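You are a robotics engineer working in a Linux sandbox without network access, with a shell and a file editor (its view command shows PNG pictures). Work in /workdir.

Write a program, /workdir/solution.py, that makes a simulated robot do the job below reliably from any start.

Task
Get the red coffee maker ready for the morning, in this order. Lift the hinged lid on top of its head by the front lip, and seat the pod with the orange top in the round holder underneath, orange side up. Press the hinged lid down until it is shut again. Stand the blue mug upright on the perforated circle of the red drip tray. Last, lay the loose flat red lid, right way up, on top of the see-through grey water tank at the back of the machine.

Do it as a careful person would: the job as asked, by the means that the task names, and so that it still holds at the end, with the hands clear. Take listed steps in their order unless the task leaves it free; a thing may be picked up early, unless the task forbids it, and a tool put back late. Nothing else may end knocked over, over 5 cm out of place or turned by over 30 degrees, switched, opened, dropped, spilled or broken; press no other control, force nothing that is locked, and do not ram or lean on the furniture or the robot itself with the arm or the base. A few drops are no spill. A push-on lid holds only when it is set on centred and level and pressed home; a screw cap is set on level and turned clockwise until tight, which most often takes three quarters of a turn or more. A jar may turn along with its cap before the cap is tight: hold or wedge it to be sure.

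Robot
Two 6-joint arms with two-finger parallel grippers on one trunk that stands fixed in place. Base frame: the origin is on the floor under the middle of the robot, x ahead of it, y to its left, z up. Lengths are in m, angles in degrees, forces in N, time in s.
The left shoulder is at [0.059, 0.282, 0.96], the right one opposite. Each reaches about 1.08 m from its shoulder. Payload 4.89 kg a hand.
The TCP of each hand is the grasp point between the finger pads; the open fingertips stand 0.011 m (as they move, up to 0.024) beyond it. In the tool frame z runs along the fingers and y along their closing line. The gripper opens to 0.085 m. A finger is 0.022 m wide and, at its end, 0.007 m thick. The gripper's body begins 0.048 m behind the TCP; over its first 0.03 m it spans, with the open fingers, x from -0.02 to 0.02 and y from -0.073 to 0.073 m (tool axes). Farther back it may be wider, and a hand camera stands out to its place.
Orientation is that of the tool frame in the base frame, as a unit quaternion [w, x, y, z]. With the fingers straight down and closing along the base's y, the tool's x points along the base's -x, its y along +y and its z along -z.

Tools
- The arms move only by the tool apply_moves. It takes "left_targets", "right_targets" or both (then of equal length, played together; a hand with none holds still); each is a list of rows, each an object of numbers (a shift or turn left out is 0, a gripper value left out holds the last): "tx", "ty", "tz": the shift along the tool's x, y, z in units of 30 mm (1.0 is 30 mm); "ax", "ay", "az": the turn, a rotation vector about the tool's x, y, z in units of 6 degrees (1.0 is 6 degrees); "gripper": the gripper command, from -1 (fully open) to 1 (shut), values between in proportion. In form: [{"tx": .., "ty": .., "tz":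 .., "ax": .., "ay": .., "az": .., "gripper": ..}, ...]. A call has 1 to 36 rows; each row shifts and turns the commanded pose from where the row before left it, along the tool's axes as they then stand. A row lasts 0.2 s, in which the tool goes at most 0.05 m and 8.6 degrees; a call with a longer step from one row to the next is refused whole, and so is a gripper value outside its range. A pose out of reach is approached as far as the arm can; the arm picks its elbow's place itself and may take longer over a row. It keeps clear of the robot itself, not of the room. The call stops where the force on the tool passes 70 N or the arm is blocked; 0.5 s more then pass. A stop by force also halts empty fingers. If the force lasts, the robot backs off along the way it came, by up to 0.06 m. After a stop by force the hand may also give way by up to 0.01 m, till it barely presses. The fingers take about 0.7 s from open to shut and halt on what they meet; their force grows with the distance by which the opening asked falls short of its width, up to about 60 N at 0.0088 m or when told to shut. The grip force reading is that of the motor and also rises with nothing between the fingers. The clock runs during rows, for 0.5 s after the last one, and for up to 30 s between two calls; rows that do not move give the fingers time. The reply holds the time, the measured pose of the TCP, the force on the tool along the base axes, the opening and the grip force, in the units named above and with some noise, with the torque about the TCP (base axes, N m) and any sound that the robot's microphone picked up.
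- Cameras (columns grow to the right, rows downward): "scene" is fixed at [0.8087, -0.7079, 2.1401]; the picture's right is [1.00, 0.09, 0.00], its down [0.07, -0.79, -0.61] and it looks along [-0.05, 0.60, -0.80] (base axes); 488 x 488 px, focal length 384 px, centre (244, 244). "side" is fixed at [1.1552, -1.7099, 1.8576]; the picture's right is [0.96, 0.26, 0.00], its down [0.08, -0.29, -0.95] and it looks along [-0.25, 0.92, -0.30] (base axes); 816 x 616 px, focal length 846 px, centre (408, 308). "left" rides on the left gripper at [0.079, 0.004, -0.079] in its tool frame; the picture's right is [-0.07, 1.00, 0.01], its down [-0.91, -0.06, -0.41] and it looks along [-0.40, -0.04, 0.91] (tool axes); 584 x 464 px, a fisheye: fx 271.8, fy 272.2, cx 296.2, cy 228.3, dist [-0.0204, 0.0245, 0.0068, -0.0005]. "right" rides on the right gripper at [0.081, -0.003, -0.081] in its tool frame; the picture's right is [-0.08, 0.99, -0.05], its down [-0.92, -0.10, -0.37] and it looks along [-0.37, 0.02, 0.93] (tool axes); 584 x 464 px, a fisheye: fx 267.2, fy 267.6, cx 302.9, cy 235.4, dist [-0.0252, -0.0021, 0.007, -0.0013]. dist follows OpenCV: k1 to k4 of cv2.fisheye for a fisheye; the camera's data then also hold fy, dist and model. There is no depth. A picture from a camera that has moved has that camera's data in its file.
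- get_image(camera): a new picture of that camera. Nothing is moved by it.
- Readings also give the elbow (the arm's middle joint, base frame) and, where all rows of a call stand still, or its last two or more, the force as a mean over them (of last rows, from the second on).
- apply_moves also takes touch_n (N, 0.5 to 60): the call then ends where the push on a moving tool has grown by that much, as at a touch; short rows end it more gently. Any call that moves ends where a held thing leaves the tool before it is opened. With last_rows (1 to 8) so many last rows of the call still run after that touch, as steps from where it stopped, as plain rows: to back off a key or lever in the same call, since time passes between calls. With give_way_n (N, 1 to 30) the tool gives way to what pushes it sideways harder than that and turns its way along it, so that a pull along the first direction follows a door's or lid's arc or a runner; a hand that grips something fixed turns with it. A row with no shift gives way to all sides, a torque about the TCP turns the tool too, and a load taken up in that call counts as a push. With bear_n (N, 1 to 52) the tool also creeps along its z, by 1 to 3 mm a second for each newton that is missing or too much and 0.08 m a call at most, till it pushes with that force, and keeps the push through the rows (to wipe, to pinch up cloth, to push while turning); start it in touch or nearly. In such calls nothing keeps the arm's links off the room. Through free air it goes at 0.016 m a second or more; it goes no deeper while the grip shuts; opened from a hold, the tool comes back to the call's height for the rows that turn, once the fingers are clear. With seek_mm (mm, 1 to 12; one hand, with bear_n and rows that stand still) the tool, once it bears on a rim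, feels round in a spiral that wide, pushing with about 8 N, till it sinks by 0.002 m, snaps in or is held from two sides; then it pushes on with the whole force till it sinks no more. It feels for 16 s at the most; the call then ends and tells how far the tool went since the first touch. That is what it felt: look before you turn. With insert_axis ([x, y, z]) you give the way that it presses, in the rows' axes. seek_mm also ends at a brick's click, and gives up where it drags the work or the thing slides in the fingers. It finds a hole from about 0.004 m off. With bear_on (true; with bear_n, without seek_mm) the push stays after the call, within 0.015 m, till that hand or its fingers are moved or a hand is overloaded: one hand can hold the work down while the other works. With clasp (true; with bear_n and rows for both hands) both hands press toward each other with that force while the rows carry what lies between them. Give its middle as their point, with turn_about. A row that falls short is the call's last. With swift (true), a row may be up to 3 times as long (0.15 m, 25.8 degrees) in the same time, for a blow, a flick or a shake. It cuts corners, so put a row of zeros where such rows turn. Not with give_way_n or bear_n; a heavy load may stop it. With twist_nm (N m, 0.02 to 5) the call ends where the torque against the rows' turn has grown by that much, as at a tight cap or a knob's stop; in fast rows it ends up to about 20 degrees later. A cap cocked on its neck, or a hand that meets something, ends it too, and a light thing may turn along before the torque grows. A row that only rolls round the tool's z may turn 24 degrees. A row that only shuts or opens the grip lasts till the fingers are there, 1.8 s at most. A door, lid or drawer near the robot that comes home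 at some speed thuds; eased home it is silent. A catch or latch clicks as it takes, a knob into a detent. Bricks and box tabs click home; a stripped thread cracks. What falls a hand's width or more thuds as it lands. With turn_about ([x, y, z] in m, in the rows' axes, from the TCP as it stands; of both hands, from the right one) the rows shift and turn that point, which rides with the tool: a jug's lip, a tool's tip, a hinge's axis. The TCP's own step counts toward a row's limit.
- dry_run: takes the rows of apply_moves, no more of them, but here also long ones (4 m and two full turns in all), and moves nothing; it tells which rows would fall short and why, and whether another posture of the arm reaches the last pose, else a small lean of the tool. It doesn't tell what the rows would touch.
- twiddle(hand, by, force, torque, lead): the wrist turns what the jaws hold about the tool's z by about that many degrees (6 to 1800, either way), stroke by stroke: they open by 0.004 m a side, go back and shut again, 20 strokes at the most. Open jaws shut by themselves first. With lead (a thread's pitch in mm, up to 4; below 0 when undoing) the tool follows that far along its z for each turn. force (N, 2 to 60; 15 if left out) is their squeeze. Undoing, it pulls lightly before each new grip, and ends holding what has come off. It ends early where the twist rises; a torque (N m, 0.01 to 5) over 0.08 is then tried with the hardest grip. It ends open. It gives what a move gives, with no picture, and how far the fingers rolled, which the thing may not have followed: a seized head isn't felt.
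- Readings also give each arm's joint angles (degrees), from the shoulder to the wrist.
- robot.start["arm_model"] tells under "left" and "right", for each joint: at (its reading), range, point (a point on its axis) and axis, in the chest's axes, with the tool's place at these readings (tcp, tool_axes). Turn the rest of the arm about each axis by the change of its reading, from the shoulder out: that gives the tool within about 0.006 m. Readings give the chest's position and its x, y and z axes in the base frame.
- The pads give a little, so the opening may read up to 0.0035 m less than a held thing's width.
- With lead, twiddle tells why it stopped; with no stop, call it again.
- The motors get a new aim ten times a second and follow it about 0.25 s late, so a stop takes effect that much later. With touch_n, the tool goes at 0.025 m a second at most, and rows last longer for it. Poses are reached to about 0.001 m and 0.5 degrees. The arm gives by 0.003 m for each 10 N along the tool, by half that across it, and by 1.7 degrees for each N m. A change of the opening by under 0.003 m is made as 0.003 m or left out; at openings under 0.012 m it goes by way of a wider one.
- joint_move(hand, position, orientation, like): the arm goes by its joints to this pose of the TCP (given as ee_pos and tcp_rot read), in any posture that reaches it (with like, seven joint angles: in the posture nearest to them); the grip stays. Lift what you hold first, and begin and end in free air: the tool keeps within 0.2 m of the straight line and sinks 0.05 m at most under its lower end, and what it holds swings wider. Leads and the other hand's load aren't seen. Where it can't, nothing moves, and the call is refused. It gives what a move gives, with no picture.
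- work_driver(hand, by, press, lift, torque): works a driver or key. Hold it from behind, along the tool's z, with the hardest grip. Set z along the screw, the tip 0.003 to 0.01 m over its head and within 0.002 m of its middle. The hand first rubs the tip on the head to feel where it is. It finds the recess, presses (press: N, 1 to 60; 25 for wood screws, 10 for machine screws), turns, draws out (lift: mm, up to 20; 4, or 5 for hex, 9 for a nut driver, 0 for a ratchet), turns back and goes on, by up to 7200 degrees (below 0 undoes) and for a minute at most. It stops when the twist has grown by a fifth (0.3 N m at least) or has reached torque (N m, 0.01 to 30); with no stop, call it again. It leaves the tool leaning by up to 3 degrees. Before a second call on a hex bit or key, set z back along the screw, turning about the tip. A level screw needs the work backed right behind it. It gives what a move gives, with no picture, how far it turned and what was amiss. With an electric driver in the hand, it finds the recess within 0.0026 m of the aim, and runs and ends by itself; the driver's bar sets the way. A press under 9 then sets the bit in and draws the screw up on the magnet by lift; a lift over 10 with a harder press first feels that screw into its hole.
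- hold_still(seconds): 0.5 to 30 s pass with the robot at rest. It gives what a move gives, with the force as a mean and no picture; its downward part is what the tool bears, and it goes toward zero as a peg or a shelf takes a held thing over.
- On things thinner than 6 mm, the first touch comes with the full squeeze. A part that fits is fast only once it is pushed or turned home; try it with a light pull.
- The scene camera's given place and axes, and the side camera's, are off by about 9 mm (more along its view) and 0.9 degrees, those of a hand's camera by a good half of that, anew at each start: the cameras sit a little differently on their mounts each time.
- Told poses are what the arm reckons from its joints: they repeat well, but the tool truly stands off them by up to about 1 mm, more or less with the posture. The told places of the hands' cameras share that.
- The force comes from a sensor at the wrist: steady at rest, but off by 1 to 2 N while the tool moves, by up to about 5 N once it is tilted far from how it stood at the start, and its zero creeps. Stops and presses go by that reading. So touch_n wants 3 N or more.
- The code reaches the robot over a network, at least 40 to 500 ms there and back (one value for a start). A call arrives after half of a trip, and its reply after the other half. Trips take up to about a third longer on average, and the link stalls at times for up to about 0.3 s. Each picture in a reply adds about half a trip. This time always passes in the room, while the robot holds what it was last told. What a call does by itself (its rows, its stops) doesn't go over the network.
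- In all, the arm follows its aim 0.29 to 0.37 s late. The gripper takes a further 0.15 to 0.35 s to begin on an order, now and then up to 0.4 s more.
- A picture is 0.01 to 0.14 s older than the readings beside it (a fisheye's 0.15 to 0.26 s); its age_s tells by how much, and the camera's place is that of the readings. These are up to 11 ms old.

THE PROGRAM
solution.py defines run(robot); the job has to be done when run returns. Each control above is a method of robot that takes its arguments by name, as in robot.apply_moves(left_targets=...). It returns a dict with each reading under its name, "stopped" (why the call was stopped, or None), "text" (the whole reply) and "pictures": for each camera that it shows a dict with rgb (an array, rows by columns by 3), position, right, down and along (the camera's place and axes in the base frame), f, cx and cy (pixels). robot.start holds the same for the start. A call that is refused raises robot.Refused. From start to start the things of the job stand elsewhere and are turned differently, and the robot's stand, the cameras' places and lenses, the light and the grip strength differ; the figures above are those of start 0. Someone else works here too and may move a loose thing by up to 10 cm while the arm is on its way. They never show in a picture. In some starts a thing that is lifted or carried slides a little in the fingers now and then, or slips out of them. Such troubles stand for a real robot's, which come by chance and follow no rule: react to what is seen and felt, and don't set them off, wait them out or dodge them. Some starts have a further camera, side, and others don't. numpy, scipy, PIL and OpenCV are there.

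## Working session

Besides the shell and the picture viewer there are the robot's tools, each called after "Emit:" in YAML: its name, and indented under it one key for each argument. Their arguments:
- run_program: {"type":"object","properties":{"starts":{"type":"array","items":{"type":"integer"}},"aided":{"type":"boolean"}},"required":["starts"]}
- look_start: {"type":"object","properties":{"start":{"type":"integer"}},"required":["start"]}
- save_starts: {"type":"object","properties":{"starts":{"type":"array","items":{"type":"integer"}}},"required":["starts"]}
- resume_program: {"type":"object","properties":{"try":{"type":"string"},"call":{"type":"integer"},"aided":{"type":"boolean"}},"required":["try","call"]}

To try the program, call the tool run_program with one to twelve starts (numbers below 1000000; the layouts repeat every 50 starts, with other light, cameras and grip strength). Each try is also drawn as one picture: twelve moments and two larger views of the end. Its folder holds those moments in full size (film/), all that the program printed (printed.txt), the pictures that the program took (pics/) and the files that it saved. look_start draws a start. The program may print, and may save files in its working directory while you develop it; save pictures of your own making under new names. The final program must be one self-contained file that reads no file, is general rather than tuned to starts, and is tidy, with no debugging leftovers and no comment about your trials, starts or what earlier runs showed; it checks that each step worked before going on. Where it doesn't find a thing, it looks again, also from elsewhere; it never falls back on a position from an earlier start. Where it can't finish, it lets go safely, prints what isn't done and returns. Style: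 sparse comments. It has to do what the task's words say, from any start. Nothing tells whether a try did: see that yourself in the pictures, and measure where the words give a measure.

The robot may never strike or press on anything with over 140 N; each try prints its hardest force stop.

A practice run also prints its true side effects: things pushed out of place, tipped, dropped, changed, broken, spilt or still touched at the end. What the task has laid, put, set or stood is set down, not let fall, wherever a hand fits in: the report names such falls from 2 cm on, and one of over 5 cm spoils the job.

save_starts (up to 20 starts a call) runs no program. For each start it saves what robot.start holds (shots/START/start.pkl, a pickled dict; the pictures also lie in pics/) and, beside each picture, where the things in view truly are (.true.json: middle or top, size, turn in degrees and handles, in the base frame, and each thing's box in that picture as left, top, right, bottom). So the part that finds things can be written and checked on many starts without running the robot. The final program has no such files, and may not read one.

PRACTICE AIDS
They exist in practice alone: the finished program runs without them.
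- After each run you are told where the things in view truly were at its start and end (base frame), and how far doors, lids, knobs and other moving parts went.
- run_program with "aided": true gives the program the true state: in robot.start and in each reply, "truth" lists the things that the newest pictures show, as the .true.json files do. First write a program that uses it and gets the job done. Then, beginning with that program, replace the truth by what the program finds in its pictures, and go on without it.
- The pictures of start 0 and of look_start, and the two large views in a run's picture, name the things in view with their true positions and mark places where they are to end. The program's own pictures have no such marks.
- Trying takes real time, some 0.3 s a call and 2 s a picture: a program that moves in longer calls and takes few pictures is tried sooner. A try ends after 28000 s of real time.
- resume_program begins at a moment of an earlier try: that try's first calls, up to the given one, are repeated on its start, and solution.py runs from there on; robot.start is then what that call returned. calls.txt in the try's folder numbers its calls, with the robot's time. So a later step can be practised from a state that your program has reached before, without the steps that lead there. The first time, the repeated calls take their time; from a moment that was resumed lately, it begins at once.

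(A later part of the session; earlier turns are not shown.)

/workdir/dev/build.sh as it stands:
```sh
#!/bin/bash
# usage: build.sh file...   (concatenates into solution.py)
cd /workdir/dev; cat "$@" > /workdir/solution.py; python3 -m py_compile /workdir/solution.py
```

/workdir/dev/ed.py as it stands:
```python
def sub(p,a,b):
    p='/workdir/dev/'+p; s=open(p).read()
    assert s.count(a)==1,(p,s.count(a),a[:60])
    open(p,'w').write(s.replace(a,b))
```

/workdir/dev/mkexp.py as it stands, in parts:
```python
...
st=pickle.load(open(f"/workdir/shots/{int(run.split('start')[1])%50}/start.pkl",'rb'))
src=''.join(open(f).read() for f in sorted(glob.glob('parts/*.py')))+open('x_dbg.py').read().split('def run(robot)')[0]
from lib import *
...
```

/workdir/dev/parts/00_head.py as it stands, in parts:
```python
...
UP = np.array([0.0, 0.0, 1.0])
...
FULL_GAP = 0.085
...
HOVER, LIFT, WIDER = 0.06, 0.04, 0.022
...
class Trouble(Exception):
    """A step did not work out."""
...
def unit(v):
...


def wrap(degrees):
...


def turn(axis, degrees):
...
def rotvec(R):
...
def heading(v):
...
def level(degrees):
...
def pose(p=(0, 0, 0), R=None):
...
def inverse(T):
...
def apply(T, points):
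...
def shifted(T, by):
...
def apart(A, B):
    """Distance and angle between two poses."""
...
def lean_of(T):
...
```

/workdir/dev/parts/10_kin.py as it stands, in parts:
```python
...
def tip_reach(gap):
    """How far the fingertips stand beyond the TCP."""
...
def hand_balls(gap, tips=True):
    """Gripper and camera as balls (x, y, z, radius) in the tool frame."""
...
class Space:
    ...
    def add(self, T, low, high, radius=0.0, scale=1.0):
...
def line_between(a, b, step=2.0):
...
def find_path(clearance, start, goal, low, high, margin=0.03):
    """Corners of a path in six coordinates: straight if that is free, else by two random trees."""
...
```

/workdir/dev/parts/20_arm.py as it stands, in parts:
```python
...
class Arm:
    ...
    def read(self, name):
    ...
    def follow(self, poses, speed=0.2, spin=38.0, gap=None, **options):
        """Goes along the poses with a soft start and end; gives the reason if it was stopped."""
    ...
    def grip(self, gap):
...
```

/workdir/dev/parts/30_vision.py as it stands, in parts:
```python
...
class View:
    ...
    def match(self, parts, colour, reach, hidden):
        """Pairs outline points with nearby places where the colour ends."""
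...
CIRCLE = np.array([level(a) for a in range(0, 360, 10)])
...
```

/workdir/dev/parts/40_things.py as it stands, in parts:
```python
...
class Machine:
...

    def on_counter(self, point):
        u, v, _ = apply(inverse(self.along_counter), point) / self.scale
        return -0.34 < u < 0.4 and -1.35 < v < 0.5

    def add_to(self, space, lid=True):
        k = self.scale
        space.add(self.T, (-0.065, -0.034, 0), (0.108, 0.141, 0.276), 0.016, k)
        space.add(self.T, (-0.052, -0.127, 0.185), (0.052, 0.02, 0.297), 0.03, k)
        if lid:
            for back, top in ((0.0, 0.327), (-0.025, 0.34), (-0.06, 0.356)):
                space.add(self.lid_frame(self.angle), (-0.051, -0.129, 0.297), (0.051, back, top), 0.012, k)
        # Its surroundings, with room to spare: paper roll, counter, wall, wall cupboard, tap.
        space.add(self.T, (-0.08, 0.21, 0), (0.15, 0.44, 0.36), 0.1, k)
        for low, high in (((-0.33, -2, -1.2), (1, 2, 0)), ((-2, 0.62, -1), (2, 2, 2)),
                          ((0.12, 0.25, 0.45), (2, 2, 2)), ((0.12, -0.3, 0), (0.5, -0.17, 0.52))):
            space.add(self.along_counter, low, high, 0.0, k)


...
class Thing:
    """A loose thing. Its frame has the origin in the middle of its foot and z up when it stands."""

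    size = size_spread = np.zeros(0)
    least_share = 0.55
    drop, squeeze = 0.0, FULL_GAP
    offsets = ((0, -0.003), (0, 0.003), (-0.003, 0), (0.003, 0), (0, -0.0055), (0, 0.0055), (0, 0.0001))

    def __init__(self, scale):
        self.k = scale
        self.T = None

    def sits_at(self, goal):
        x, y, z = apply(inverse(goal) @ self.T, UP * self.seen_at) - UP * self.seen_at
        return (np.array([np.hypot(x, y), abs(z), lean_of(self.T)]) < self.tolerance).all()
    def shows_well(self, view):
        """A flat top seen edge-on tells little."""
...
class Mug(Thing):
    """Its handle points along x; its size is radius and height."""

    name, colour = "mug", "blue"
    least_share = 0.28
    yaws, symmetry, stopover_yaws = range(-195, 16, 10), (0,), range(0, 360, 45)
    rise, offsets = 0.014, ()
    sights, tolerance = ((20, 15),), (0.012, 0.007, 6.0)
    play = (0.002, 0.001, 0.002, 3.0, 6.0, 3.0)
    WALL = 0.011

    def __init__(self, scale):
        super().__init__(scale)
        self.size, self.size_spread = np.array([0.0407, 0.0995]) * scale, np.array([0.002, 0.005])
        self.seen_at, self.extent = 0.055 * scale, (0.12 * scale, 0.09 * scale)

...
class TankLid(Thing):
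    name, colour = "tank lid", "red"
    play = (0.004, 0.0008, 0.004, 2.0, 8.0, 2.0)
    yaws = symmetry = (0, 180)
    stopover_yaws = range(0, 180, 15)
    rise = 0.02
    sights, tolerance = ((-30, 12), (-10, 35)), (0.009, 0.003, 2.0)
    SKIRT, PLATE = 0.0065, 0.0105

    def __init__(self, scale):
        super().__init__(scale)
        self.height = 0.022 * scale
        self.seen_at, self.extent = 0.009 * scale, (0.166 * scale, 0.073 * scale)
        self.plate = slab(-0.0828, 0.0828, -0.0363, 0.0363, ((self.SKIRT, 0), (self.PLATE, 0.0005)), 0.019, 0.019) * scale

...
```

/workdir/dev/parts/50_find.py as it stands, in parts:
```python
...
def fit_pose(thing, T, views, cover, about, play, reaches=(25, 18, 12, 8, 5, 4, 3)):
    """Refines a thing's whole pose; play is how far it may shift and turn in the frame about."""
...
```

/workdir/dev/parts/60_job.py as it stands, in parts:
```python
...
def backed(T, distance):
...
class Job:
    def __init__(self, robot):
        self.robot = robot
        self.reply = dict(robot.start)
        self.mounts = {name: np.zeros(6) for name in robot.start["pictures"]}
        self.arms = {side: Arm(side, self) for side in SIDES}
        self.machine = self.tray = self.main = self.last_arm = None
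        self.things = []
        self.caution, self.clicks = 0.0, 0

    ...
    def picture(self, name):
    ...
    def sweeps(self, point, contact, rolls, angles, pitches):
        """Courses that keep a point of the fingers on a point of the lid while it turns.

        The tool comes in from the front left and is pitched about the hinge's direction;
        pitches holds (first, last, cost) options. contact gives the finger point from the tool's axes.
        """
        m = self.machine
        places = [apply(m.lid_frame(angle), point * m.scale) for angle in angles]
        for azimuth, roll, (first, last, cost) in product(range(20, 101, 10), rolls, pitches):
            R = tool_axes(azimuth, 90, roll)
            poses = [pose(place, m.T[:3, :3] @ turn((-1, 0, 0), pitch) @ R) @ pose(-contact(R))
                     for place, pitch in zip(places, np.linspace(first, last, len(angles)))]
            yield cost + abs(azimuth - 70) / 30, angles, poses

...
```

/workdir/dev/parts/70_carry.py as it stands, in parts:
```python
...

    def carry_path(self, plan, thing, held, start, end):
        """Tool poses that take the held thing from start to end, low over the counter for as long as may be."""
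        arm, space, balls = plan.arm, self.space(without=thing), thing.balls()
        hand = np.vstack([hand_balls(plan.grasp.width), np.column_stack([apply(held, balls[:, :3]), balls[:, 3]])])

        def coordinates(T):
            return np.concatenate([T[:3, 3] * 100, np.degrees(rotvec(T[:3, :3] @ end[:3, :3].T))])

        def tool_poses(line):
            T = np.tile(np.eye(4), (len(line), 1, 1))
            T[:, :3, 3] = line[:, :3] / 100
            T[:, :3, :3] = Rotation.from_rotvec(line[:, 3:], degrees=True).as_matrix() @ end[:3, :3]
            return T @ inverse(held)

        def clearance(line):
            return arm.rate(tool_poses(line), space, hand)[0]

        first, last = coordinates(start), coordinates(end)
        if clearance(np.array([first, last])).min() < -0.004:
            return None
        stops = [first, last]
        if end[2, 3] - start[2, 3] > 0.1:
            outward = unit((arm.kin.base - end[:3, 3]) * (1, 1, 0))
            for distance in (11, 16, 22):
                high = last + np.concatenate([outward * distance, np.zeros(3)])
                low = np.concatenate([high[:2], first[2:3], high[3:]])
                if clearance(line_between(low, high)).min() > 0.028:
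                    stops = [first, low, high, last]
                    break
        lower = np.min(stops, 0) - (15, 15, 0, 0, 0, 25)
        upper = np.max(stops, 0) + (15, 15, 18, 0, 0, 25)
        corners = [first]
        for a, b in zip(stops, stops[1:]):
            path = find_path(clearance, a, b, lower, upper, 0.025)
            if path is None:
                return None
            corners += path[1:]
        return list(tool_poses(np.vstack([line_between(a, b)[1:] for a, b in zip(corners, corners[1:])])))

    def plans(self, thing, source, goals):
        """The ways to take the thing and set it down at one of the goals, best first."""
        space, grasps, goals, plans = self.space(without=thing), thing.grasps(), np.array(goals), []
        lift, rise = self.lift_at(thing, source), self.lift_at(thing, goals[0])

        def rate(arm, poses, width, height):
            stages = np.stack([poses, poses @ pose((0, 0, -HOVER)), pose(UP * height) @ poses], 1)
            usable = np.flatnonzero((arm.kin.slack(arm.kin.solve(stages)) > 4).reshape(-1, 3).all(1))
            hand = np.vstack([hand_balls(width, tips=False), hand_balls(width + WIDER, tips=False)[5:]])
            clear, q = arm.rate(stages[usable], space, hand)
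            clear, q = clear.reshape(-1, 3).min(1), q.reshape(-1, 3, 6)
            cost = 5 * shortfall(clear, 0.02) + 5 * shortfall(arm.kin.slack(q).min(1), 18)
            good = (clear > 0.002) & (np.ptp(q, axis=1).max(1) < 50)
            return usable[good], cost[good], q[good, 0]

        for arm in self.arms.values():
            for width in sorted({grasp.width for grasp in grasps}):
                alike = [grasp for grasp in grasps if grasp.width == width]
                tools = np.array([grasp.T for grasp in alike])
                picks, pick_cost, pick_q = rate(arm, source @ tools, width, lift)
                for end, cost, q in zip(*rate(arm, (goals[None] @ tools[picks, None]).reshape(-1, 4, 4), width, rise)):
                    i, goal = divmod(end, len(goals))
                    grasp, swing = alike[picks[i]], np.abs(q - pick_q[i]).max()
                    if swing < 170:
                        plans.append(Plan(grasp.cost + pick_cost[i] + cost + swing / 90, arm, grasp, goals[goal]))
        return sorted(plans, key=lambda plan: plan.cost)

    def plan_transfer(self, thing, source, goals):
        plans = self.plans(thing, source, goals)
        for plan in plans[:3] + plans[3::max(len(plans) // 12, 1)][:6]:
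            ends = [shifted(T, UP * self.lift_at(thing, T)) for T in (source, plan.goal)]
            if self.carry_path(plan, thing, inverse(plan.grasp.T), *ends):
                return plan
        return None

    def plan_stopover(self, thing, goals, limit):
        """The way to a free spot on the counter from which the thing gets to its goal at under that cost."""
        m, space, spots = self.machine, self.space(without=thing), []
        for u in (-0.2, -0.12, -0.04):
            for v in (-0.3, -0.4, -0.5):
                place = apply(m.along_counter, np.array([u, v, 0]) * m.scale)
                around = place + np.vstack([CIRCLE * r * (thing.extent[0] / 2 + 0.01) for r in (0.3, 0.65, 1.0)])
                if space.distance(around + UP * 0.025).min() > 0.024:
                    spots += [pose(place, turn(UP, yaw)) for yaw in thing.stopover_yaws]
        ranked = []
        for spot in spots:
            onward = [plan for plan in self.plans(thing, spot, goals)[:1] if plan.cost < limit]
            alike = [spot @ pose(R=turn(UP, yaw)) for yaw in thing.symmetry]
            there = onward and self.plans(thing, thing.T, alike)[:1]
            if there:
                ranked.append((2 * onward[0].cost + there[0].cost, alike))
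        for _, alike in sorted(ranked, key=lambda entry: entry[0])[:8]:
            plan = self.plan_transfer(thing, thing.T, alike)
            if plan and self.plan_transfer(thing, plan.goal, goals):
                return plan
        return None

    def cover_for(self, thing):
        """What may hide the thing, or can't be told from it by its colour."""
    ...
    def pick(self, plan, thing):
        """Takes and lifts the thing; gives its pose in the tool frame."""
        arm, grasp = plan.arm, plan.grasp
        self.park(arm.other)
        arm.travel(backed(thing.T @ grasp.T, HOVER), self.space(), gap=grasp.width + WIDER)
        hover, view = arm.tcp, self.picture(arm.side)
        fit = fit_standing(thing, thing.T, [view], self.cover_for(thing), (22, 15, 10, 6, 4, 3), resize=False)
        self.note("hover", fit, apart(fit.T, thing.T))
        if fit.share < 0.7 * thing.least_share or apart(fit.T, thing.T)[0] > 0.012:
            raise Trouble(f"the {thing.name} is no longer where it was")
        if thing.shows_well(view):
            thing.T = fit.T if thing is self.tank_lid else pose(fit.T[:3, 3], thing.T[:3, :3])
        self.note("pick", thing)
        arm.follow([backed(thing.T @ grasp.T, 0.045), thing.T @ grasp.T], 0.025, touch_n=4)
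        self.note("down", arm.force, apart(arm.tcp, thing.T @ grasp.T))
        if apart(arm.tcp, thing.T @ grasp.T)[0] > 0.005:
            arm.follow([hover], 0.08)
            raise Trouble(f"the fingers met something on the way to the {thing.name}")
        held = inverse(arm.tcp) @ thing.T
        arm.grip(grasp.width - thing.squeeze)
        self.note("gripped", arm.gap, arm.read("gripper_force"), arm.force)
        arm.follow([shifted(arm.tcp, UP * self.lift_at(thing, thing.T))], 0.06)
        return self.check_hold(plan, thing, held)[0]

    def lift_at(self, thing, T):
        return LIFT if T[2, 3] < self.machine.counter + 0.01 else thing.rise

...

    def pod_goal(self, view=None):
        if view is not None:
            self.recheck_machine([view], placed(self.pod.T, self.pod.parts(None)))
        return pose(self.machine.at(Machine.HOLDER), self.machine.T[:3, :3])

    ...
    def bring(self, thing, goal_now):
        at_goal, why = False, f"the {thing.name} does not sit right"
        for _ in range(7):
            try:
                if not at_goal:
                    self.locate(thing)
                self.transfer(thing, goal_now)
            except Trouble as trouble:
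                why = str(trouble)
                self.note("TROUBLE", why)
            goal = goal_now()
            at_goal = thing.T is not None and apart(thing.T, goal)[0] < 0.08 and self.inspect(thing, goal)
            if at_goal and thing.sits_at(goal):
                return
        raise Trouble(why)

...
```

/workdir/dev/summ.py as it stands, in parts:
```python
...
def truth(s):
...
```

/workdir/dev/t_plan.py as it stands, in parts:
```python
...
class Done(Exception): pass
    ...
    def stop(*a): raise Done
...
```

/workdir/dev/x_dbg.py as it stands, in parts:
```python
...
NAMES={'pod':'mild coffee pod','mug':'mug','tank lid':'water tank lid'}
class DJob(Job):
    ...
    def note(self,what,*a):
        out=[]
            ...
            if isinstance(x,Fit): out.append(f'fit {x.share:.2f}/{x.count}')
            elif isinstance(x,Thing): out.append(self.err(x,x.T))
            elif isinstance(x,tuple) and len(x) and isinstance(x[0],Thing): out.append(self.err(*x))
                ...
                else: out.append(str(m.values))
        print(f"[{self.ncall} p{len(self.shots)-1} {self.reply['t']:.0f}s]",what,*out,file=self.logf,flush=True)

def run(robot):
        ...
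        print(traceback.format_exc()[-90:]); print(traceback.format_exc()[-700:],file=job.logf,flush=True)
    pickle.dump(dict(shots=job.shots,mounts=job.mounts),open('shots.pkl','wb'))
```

View /workdir/dev/m1.png

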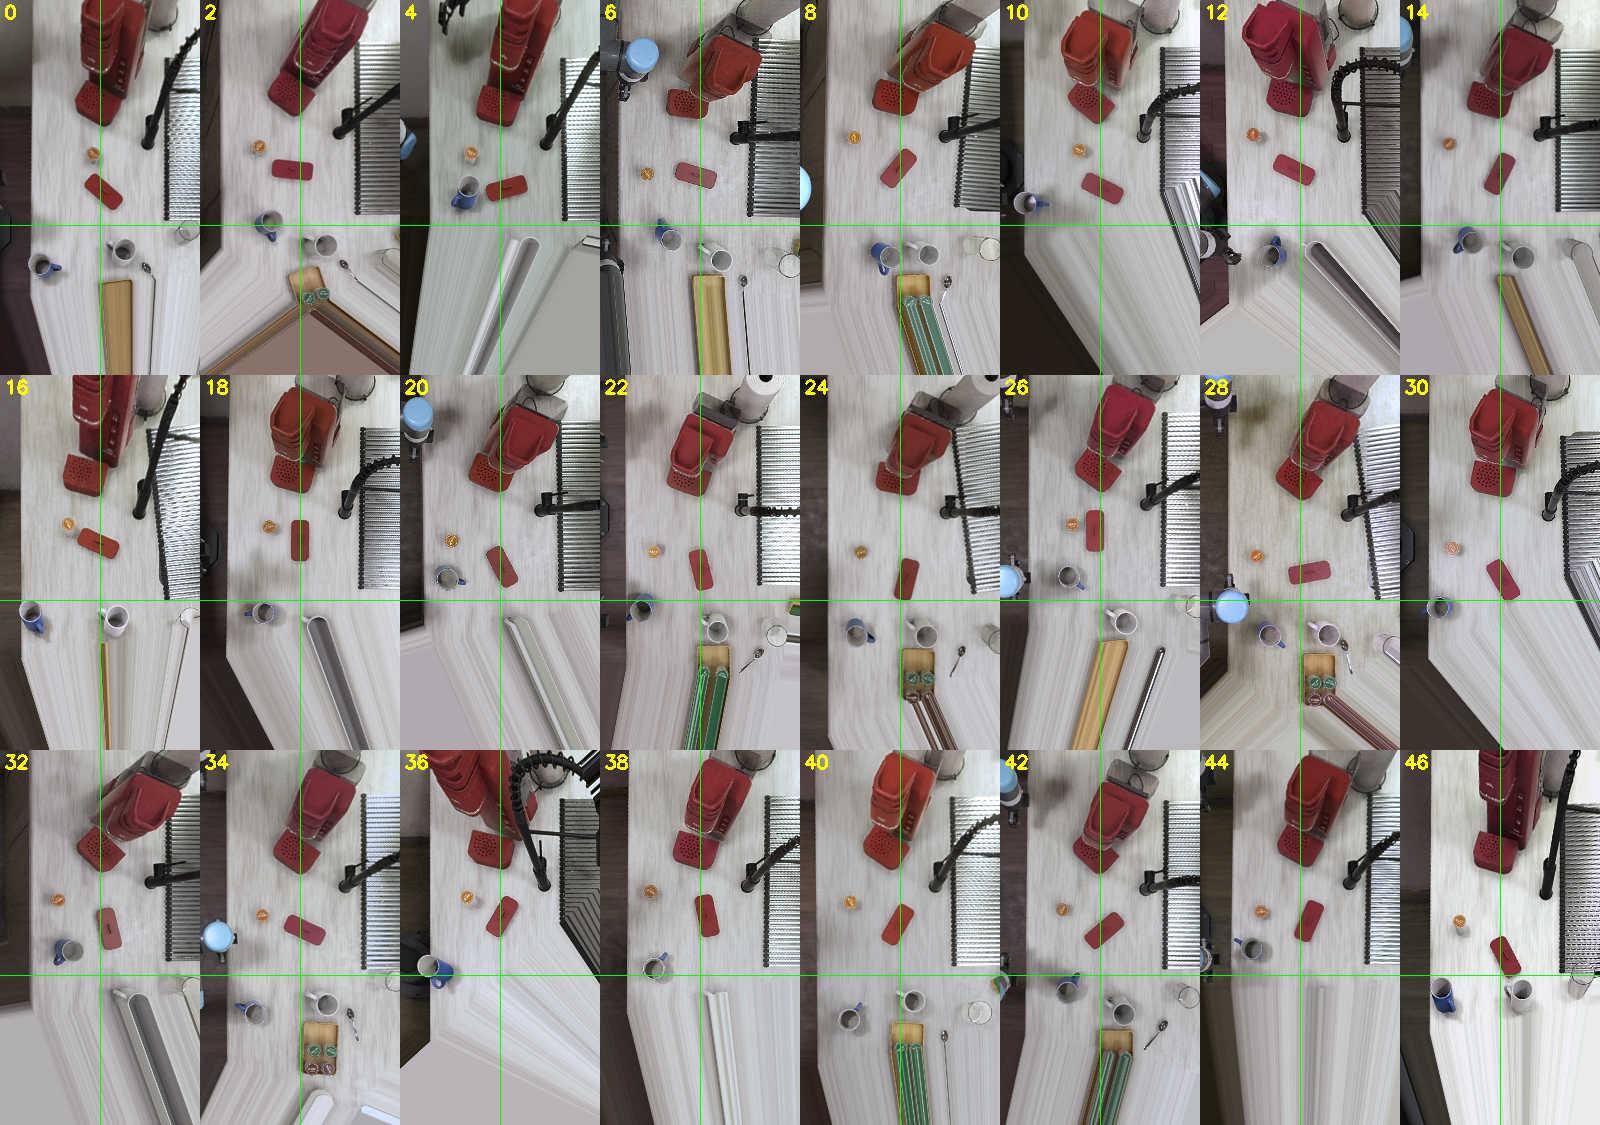

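```bash
cd /workdir/dev; cp -r parts parts_bak1; python3 - <<'EOF'
from ed import sub
sub('parts/40_things.py','''        # Its surroundings, with room to spare: paper roll, counter, wall, wall cupboard, tap.
        space.add(self.T, (-0.08, 0.21, 0), (0.15, 0.44, 0.36), 0.1, k)
        for low, high in (((-0.33, -2, -1.2), (1, 2, 0)), ((-2, 0.62, -1), (2, 2, 2)),
                          ((0.12, 0.25, 0.45), (2, 2, 2)), ((0.12, -0.3, 0), (0.5, -0.17, 0.52))):
''','''        # Its surroundings, with room to spare: paper roll, counter, wall, wall cupboard, tap, crockery.
        space.add(self.T, (-0.08, 0.21, 0), (0.15, 0.44, 0.36), 0.1, k)
        for low, high in (((-0.33, -2, -1.2), (1, 2, 0)), ((-2, 0.62, -1), (2, 2, 2)), ((0.12, 0.25, 0.45), (2, 2, 2)),
                          ((0.12, -0.3, 0), (0.5, -0.17, 0.52)), ((-0.01, -1.4, 0), (0.6, -0.625, 0.11))):
''')
sub('parts/40_things.py','''    def on_counter(self, point):
        u, v, _ = apply(inverse(self.along_counter), point) / self.scale
        return -0.34 < u < 0.4 and -1.35 < v < 0.5
''','''    def on_counter(self, points, margin=0.0):
        u, v, _ = (apply(inverse(self.along_counter), points) / self.scale).T
        return np.all((u > margin - 0.34) & (u < 0.4) & (v > -1.35) & (v < 0.6))
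''')
sub('parts/40_things.py','''    drop, squeeze = 0.0, FULL_GAP
''','''    drop, squeeze, safe_slide = 0.0, FULL_GAP, 0.0045
''')
sub('parts/40_things.py','''        self.T = None

''','''        self.T = self.held = self.first_hold = None  # the last two are poses in the tool frame

    def has_slid(self):
        return np.linalg.norm((self.held @ inverse(self.first_hold))[:3, 3]) > self.safe_slide

''')
sub('parts/40_things.py','''    rise = 0.02
''','''    rise, safe_slide = 0.02, 0.003
''')
sub('parts/40_things.py','''    rise, offsets = 0.014, ()
''','''    rise, offsets, safe_slide = 0.014, (), 0.008
''')
s=open('parts/70_carry.py').read()
def cut(a,b,new):
    global s
    i=s.index(a); j=s.index(b,i); s=s[:i]+new+s[j:]
cut('    def carry_path(','    def plans(','''    def carry_path(self, plan, thing, held, start, end):
        """Stretches of the held thing's poses from start to end, low over the counter for as long as may be."""
        arm, space, balls = plan.arm, self.space(without=thing), thing.balls()
        hand = np.vstack([hand_balls(plan.grasp.width), np.column_stack([apply(held, balls[:, :3]), balls[:, 3]])])

        def coordinates(T):
            return np.concatenate([T[:3, 3] * 100, np.degrees(rotvec(T[:3, :3] @ end[:3, :3].T))])

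        def poses(line):
            T = np.tile(np.eye(4), (len(line), 1, 1))
            T[:, :3, 3] = line[:, :3] / 100
            T[:, :3, :3] = Rotation.from_rotvec(line[:, 3:], degrees=True).as_matrix() @ end[:3, :3]
            return T

        def clearance(line):
            return arm.rate(poses(line) @ inverse(held), space, hand)[0]

        first, last = coordinates(start), coordinates(end)
        if (clearance(np.array([first, last])) < (-0.02, -0.004)).any():
            return []
        stops = [first, last]
        if abs(last[2] - first[2]) > 10:
            bottom, top = sorted(stops, key=lambda stop: stop[2])
            outward = unit((arm.kin.base - top[:3] / 100) * (1, 1, 0))
            for distance in (0, 11, 14, 17, 22):
                high = top + np.concatenate([outward * distance, np.zeros(3)])
                low = np.concatenate([high[:2], bottom[2:3], high[3:]])
                if clearance(line_between(low, high)).min() > 0.024:
                    stops[1:1] = (low, high) if top is last else (high, low)
                    break
        lower = np.min(stops, 0) - (15, 15, 0, 0, 0, 25)
        upper = np.max(stops, 0) + (15, 15, 18, 0, 0, 25)
        stretches = []
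        for a, b in zip(stops, stops[1:]):
            corners = find_path(clearance, a, b, lower, upper, 0.022)
            if corners is None:
                return []
            line = np.vstack([line_between(c, d)[1:] for c, d in zip(corners, corners[1:])])
            stretches += np.array_split(poses(line), len(line) // 8 + 1)
        return stretches

''')
cut('        m, space, spots = self.machine','        ranked = []','''        m = self.machine
        places = apply(m.along_counter, np.array(list(product((-0.2, -0.12, -0.04), (-0.3, -0.4, -0.5), (0,)))) * m.scale)
        spots = self.free_spots(thing, [pose(place, turn(UP, yaw)) for place in places for yaw in thing.stopover_yaws])
''')
cut('    def plan_stopover(','    def plan_stopover(','''    def free_spots(self, thing, spots):
        """Those of the poses on the counter where the thing has room."""
        space, balls = self.space(without=thing), thing.balls()
        outline = np.vstack([ball[:3] * (1, 1, 0) + CIRCLE[::3] * ball[3] + UP * 0.025 for ball in balls])
        return [spot for spot in spots if self.machine.on_counter(apply(spot, outline), 0.04)
                and space.distance(apply(spot, outline)).min() > 0.024]

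''')
cut('        """Takes and lifts the thing;','        arm, grasp = plan','')
cut('        held = inverse(arm.tcp) @ thing.T\n','    def lift_at(','''        thing.held = inverse(arm.tcp) @ thing.T
        arm.grip(grasp.width - thing.squeeze)
        self.note("gripped", arm.gap, arm.read("gripper_force"), arm.force)
        self.check_hold(plan, thing)
        thing.first_hold = thing.held
        arm.follow([shifted(arm.tcp, UP * self.lift_at(thing, thing.T))], 0.06)
        self.check_hold(plan, thing)

''')
cut('    def lift_at(','    def pod_goal(','''    def raised(self, T):
        return T[2, 3] > self.machine.counter + 0.02

    def lift_at(self, thing, T):
        return thing.rise if self.raised(T) else LIFT

    def over(self, thing, T):
        return shifted(T, UP * self.lift_at(thing, T))

    def check_hold(self, plan, thing):
        """Measures how the thing sits in the fingers; gives the picture."""
        arm = plan.arm
        thing.T = arm.tcp @ thing.held
        view, pinch = self.picture(arm.side), arm.tcp @ pose((0, 0, tip_reach(plan.grasp.width) - 0.01))
        fit = fit_pose(thing, thing.T, [view], self.cover_for(thing), pinch, thing.play)
        self.note("hold", fit, fit.values * np.repeat([1000, 1], 3), arm.gap, arm, (thing, fit.T))
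        seen = fit.share > 0.6 * thing.least_share and thing.shows_well(view)
        if arm.gap < 0.001 or (not seen and arm.gap < plan.grasp.width - thing.squeeze + 0.001):
            self.release(plan, thing)
            raise Trouble(f"the {thing.name} is not in the hand")
        if seen:
            thing.T, thing.held = fit.T, inverse(arm.tcp) @ fit.T
        return view

    def carry(self, plan, thing, end, fussy=False):
        """Takes the held thing over end, the last stretch by feel; gives a picture from there.

        If fussy, it gives up where the thing has slid in the fingers and the counter is nearer than the end.
        """
        arm, view = plan.arm, None
        for _ in range(3):
            stretches = self.carry_path(plan, thing, thing.held, thing.T, self.over(thing, end))
            for i, stretch in enumerate(stretches):
                ahead = 0.02 * sum(map(len, stretches[i:]))
                if fussy and thing.has_slid() and ahead > thing.T[2, 3] - self.machine.counter + 0.1:
                    return None
                path = [arm.tcp, *stretch @ inverse(thing.held)]
                stopped = arm.follow(path, 0.025, 20, touch_n=6) if stretch is stretches[-1] else arm.follow(path, 0.15, 30)
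                if stopped:
                    passed = int(np.argmin([apart(T, arm.tcp)[0] for T in path]))
                    arm.follow([path[max(passed - 1, 0)]], 0.04)
                view = self.check_hold(plan, thing)
                if stopped:
                    self.note("carry stopped", stopped)
                    break
            else:
                return view if stretches else None
        return None

    def lower(self, arm, thing, goal, offsets=()):
        """Lowers the thing until it bears; where it bears too early, tries the offsets beside the goal."""
        def above(height):
            return goal @ pose((*offset, height)) @ inverse(thing.held)

        drop = thing.drop * self.raised(goal)
        for offset in ((0, 0), *offsets):
            height = max(thing.T[2, 3] - goal[2, 3], drop + 0.005) + 0.003 * any(offset)
            arm.follow([shifted(arm.tcp, UP * 0.003 * any(offset)), above(height)], 0.03)
            if not arm.follow([above(drop + 0.009)], 0.02, touch_n=5):
                arm.follow([above(drop - 0.004)], 0.005, touch_n=3.5)
            thing.T = arm.tcp @ thing.held
            self.note("lowered", self.reply["stopped"], arm.force, (thing.T[:3, 3] - goal[:3, 3]) * 1000, thing)
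            if thing.T[2, 3] - goal[2, 3] < 2 * drop + 0.0045 or arm.gap < 0.001:
                return

    def put_down(self, plan, thing):
        """Lowers the held thing to the nearest free spot on the counter."""
        below = pose((*thing.T[:2, 3], self.machine.counter), turn(UP, heading(thing.T[:, 0])))
        spots = [below] + [shifted(below, way * far) for far in (0.03, 0.06, 0.1, 0.15, 0.21, 0.28) for way in CIRCLE[::4]]
        for spot in self.free_spots(thing, spots):
            tool = spot @ inverse(thing.held)
            clear, _ = plan.arm.rate([tool, backed(tool, HOVER)], self.space(without=thing),
                                     hand_balls(plan.grasp.width + WIDER, tips=False))
            if clear.min() > 0.005 and self.carry(plan, thing, spot):
                self.lower(plan.arm, thing, spot)
                return
        plan.arm.follow([shifted(plan.arm.tcp, UP * (self.machine.counter - thing.T[2, 3]))], 0.025, touch_n=5)
        thing.T = plan.arm.tcp @ thing.held

    def release(self, plan, thing):
        thing.held = None
        plan.arm.grip(plan.grasp.width + 0.7 * WIDER)
        plan.arm.follow([backed(plan.arm.tcp, HOVER)], 0.06)

    def transfer(self, thing, goal_now, fussy):
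        """Takes the thing to goal_now(view), or to a stopover if no good grasp leads there."""
        goal = goal_now()
        goals = [goal @ pose(R=turn(UP, yaw)) for yaw in thing.yaws]
        plan = direct = self.plan_transfer(thing, thing.T, goals)
        if direct is None or direct.cost > 5.5:
            plan = self.plan_stopover(thing, goals, direct.cost - 2 if direct else np.inf) or direct
        if plan is None:
            raise Trouble(f"no grasp takes the {thing.name} to its place")
        self.note("plan", thing.name, plan.cost, plan.arm.side, plan is not direct, 180 - lean_of(plan.grasp.T), plan.grasp.width)
        self.plan = plan
        self.pick(plan, thing)
        view = self.carry(plan, thing, plan.goal, fussy)
        if view is None:
            self.note("PUT DOWN")
            self.put_down(plan, thing)
        elif plan is direct:
            self.lower(plan.arm, thing, goal_now(view) @ inverse(goal) @ plan.goal, thing.offsets)
        else:
            self.lower(plan.arm, thing, plan.goal)
        self.release(plan, thing)

''')
s=s.replace('ends = [shifted(T, UP * self.lift_at(thing, T)) for T in (source, plan.goal)]\n            if self.carry_path(plan, thing, inverse(plan.grasp.T), *ends):','if self.carry_path(plan, thing, inverse(plan.grasp.T), self.over(thing, source), self.over(thing, plan.goal)):')
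s=s.replace('self.last_arm','self.plan.arm').replace('''        for _ in range(7):
            try:''','''        for attempt in range(10):
            try:''').replace('self.transfer(thing, goal_now)\n','self.transfer(thing, goal_now, fussy=attempt < 7)\n')
open('parts/70_carry.py','w').write(s)
sub('parts/60_job.py','self.last_arm','self.plan')
sub('x_dbg.py','''            elif isinstance(x,Thing):''','''            elif isinstance(x,Arm):
                th=a[-1][0]; t=self.truth.get(NAMES[th.name])
                if t:
                    c=apply(inverse(x.tcp),t['centre'])
                    if self.lastnote=='gripped': self.c0=c
                    out.append(f'SLID {np.linalg.norm(c-self.c0)*1000:.1f}' if np.linalg.norm(c-self.c0)>0.0025 else '')
            elif isinstance(x,Thing):''')
sub('x_dbg.py','''        print(f"[{self.ncall}''','''        self.lastnote=what
        print(f"[{self.ncall}''')
EOF
cat > brief.py <<'EOF'
import sys,glob,re
for d in sorted(glob.glob(f'/workdir/runs/{sys.argv[1]}_start*'),key=lambda d:int(d.split('start')[1])):
    out=[]; last=0
    try: L=open(d+'/log.txt').read().split('\n')
    except FileNotFoundError: continue
    for l in L:
        l=re.sub(r' +',' ',l).replace('[ ','[').replace(' ]',']'); h=re.match(r'\[(\d+) p(-?\d+) \d+s\] (.*)',l)
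        if not h:
            if 'Error' in l or 'Trouble:' in l: out.append(l[:100])
            continue
        c,p,t=h.groups(); w=t.split()[0]
        if w=='gripped': last=0
        if w=='plan': out.append('|'+re.sub(r' 0\.0\d+$','',t[5:]).replace(' False','').replace('True','via').replace('left','L').replace('right','R').replace('tank lid','lid'))
        elif w in('TROUBLE','PUT','STOP','REACH','carry','LYING','FINAL') or t.startswith('recheck failed') or 'thud' in t: out.append(f'[{c} p{p}] '+t.replace('stopped in row','r')[:70])
        elif w=='hold' and 'SLID' in t:
            v=float(t.split('SLID ')[1].split()[0])
            if v>last+2.5: out.append(f'slid{v:.0f}'); last=v
        elif w=='pressed': out.append('P'+t.split(']')[0].split()[-1])
        elif w=='inspect': out.append('I'+re.sub(r'inspect fit (\S+)/\d+ (\[.*?\]).*lean (\S+).*',r'\1\2 \3',t))
        elif w=='survey': out.append('S'+re.sub(r'survey fit (\S+)/\d+ .*?(\[.*?\]).*',r'\1\2',t) if 'err' in t else 'S'+t[11:15])
    print(d.split('start')[1]+':',' '.join(out))
EOF
python3 t_plan.py pmt > plan2.txt; grep -E "NONE|[5-9]\.[0-9] t" plan2.txt; ./build.sh parts/*.py x_dbg.py; python3 brief.py 023
```

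```text
0: | l 5.1 t55 w49 c30 | via l 0.9 t55 w12 c24 5s | via l 2.5 t57 w8 c36
9: | l 2.5 t45 w49 c37 | r 1.4 t55 w12 c64 | l 5.4 t57 w8 c36
12: | r 2.4 t25 w48 c33 | (5.5)via r 1.1 t55 w12 c46 20s | (6.8)r 6.8 t42 w39 c23
13: | l 2.4 t35 w48 c31 | r 5.4 t42 w11 c7 | via l 1.4 t34 w8 c49
15: | r 2.4 t25 w50 c36 | via r 0.8 t55 w12 c45 7s | NONE
24: | l 2.6 t35 w49 c31 | r 5.5 t56 w11 c11 | via l 1.6 t42 w8 c45
25: | l 2.4 t45 w50 c27 | r 2.9 t45 w12 c39 | l 5.1 t24 w8 c53
27: | l 2.1 t25 w44 c28 | r 1.2 t55 w12 c55 | l 5.5 t42 w36 c36
34: | (7.8)via l 5.1 t55 w49 c30 | via r 0.9 t55 w12 c60 5s | via l 2.7 t57 w8 c36
43: | l 5.4 t55 w50 c31 | r 1.1 t55 w12 c62 | via l 2.0 t50 w8 c40
0: S0.63[-0.4 -0.3 -0.5] |pod 4.7 L 45.0 [38 p14] TROUBLE the pod is no longer where it was |pod 5.7 L 45.0 [53 p20] recheck failed fit 0.38/100 angle 77.4 /76.9 err [-1.1 0.5 -0.5] yaw 0 I0.81[-0.2 -0.2 0.7] 1.6/0 P1.2 P3.8 P5.8 P9.4 P11.9 P14.9 P18. P17.1 P18.3 |mug 1.8 R via 20.0 |mug 1.0 L 55.0 I0.49[-4.4 2.3 1.1] 3.1/0 |lid 1.2 R via 24.0 |lid 2.5 L 57.0 I0.95[-0.5 -1.8 0.4] 0.3/0
2: S0.66[0.2 -0.1 0.2] |pod 1.7 L 15.0 [44 p17] recheck failed fit 0.39/56 angle 76.7 /76.5 err [0.5 0.3 0.2] yaw 0.4 I0.74[0.7 2.3 -0.5] 2.8/0 P-1.1 P-1.2 P-0.1 P3. P5.6 P9.3 P12. P11.2 |mug 1.5 R 55.0 I0.46[2.3 -4.1 -0.2] 2.6/0 |lid 1.8 L 12.0 [112 p39] SOUND heard: thud [112 p39] STOP r 30 (left hand): the held thing left the tool; the commanded pos [114 p40] SOUND heard: thud, thud [115 p40] TROUBLE the tank lid is not in the hand [132 p49] TROUBLE the tank lid is nowhere to be seen [149 p58] TROUBLE the tank lid is nowhere to be seen [166 p67] TROUBLE the tank lid is nowhere to be seen [183 p76] TROUBLE the tank lid is nowhere to be seen [200 p85] TROUBLE the tank lid is nowhere to be seen [217 p94] TROUBLE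 the tank lid is nowhere to be seen <run_path>.Trouble: the tank lid is nowhere to be seen
3: S0.62[-0.9 -0.6 -0.8] |pod 2.1 L 35.0 I0.58[-2.7 0.4 -0.] 2.5/0 P4.5 P4.4 P7.4 P10. P12.1 P15.9 P17.3 P21.1 P23.5 P27. P28.4 P32. P34. P35.4 P39.1 P40.9 P42.8 P44.8 P48.2 P50. P53.2 P53.7 P4. P3.7 P6.9 P9.2 P13.3 P15.4 P19.3 P21.3 P25.4 P27.7 P31.5 P33.8 P34.7 P37.7 P40.4 P42.9 P44.3 P47.4 P50. P52.8 P53.9 P56.1 P4.1 P4.3 P6.8 P11. P13.7 P15.9 P19.3 P21.2 P25. P27.4 P30.7 P33.1 P35.1 P38.3 P40.5 P43. P44.8 P46.9 P49.8 P50.9 P53.6 P55.7 <run_path>.Trouble: the hinged lid does not stay shut
4: S0.66[-0.3 -0.6 1.6] |pod 2.0 L 15.0 I0.79[-1.3 3.6 -0.6] 3.0/0 P-1.8 P-1.3 P-1.7 P-1.8 P-0.7 P-0.9 P0.4 |mug 2.8 L 45.0 I0.51[-2.6 0.4 0.3] 0.4/0 |lid 0.5 L via 0.0 |lid 1.4 L 24.0 I0.89[3.2 0.5 0.3] 0.2/0
5: S0.62[0.4 0.5 0.1] |pod 3.9 L 45.0 [46 p17] recheck failed fit 0.34/69 angle 76.2 /77.1 err [0.2 0.9 0.1] yaw 1.1 I0.90[-1.9 -1.3 0.4] 1.4/0 P-3.4 P-3. P-1.5 P1.9 P6.1 P7.6 P11.5 P13.5 P17.2 P19.7 P22.9 P25.2 P28.5 P30.6 P33.1 P36. P38.4 P37.2 |mug 1.1 R 55.0 I0.50[-0.3 -6. 2.3] 2.9/0 |lid 0.7 R via 0.0 |lid 2.0 L 50.0 I0.89[0.6 0.1 1.] 0.4/0
6: S0.55[1.6 -1.1 1.4] |pod 2.3 L 35.0 I0.61[-0.4 -1.4 -0.9] 2.5/0 P4. P3.9 P3.6 P6.3 P10.6 P13.1 P17.4 P19.7 P21.9 P25.6 P28. P30.8 P33.8 P37.8 P39.8 P41.7 P45.8 P48.1 P49.8 P51.5 P55.3 P57.9 P3.2 P3.5 P3.3 P4.9 P8.5 P10.9 P15.6 P17.8 P22.5 P24.3 P26.9 P30.8 P33. P37. P39.2 P42.2 P44.5 P47.3 P50. P52.1 P54. P57. P3.7 P3.9 P3.6 P4.8 P9. P11.5 P14. P18.2 P21.5 P24.7 P27.1 P31. P32.9 P35.8 P38.7 P40.4 P41.9 P45.7 P48.7 P50.4 P52.5 P55.4 <run_path>.Trouble: the hinged lid does not stay shut
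```

```bash
cd /workdir/dev; python3 - <<'EOF'
from ed import sub
sub('x_dbg.py','''    pickle.dump(dict(shots''','''    T=job.truth
    if T:
        try:
            mug=T['mug']; c=np.array(mug['centre'])-level(mug['yaw'])*(job.mugsize[0]-job.mugsize[1])/2
            d=lambda a,b: round(float(np.hypot(*(np.array(a)-b)[:2])*1000),1)
            job.note('FINAL',f"lid {T['coffee maker lid']['now']} mug {d(c,T['drip tray']['top'])}/{mug['tilt']} tank {d(T['water tank lid']['centre'],T['coffee maker water tank']['centre'])}/{T['water tank lid']['tilt']} yaw {wrap(job.machine.yaw-job.m0[3]):.1f}")
        except Exception as e: job.note('FINAL',repr(e))
    pickle.dump(dict(shots''')
EOF
./build.sh parts/*.py x_dbg.py
```

```text
(no output)
```

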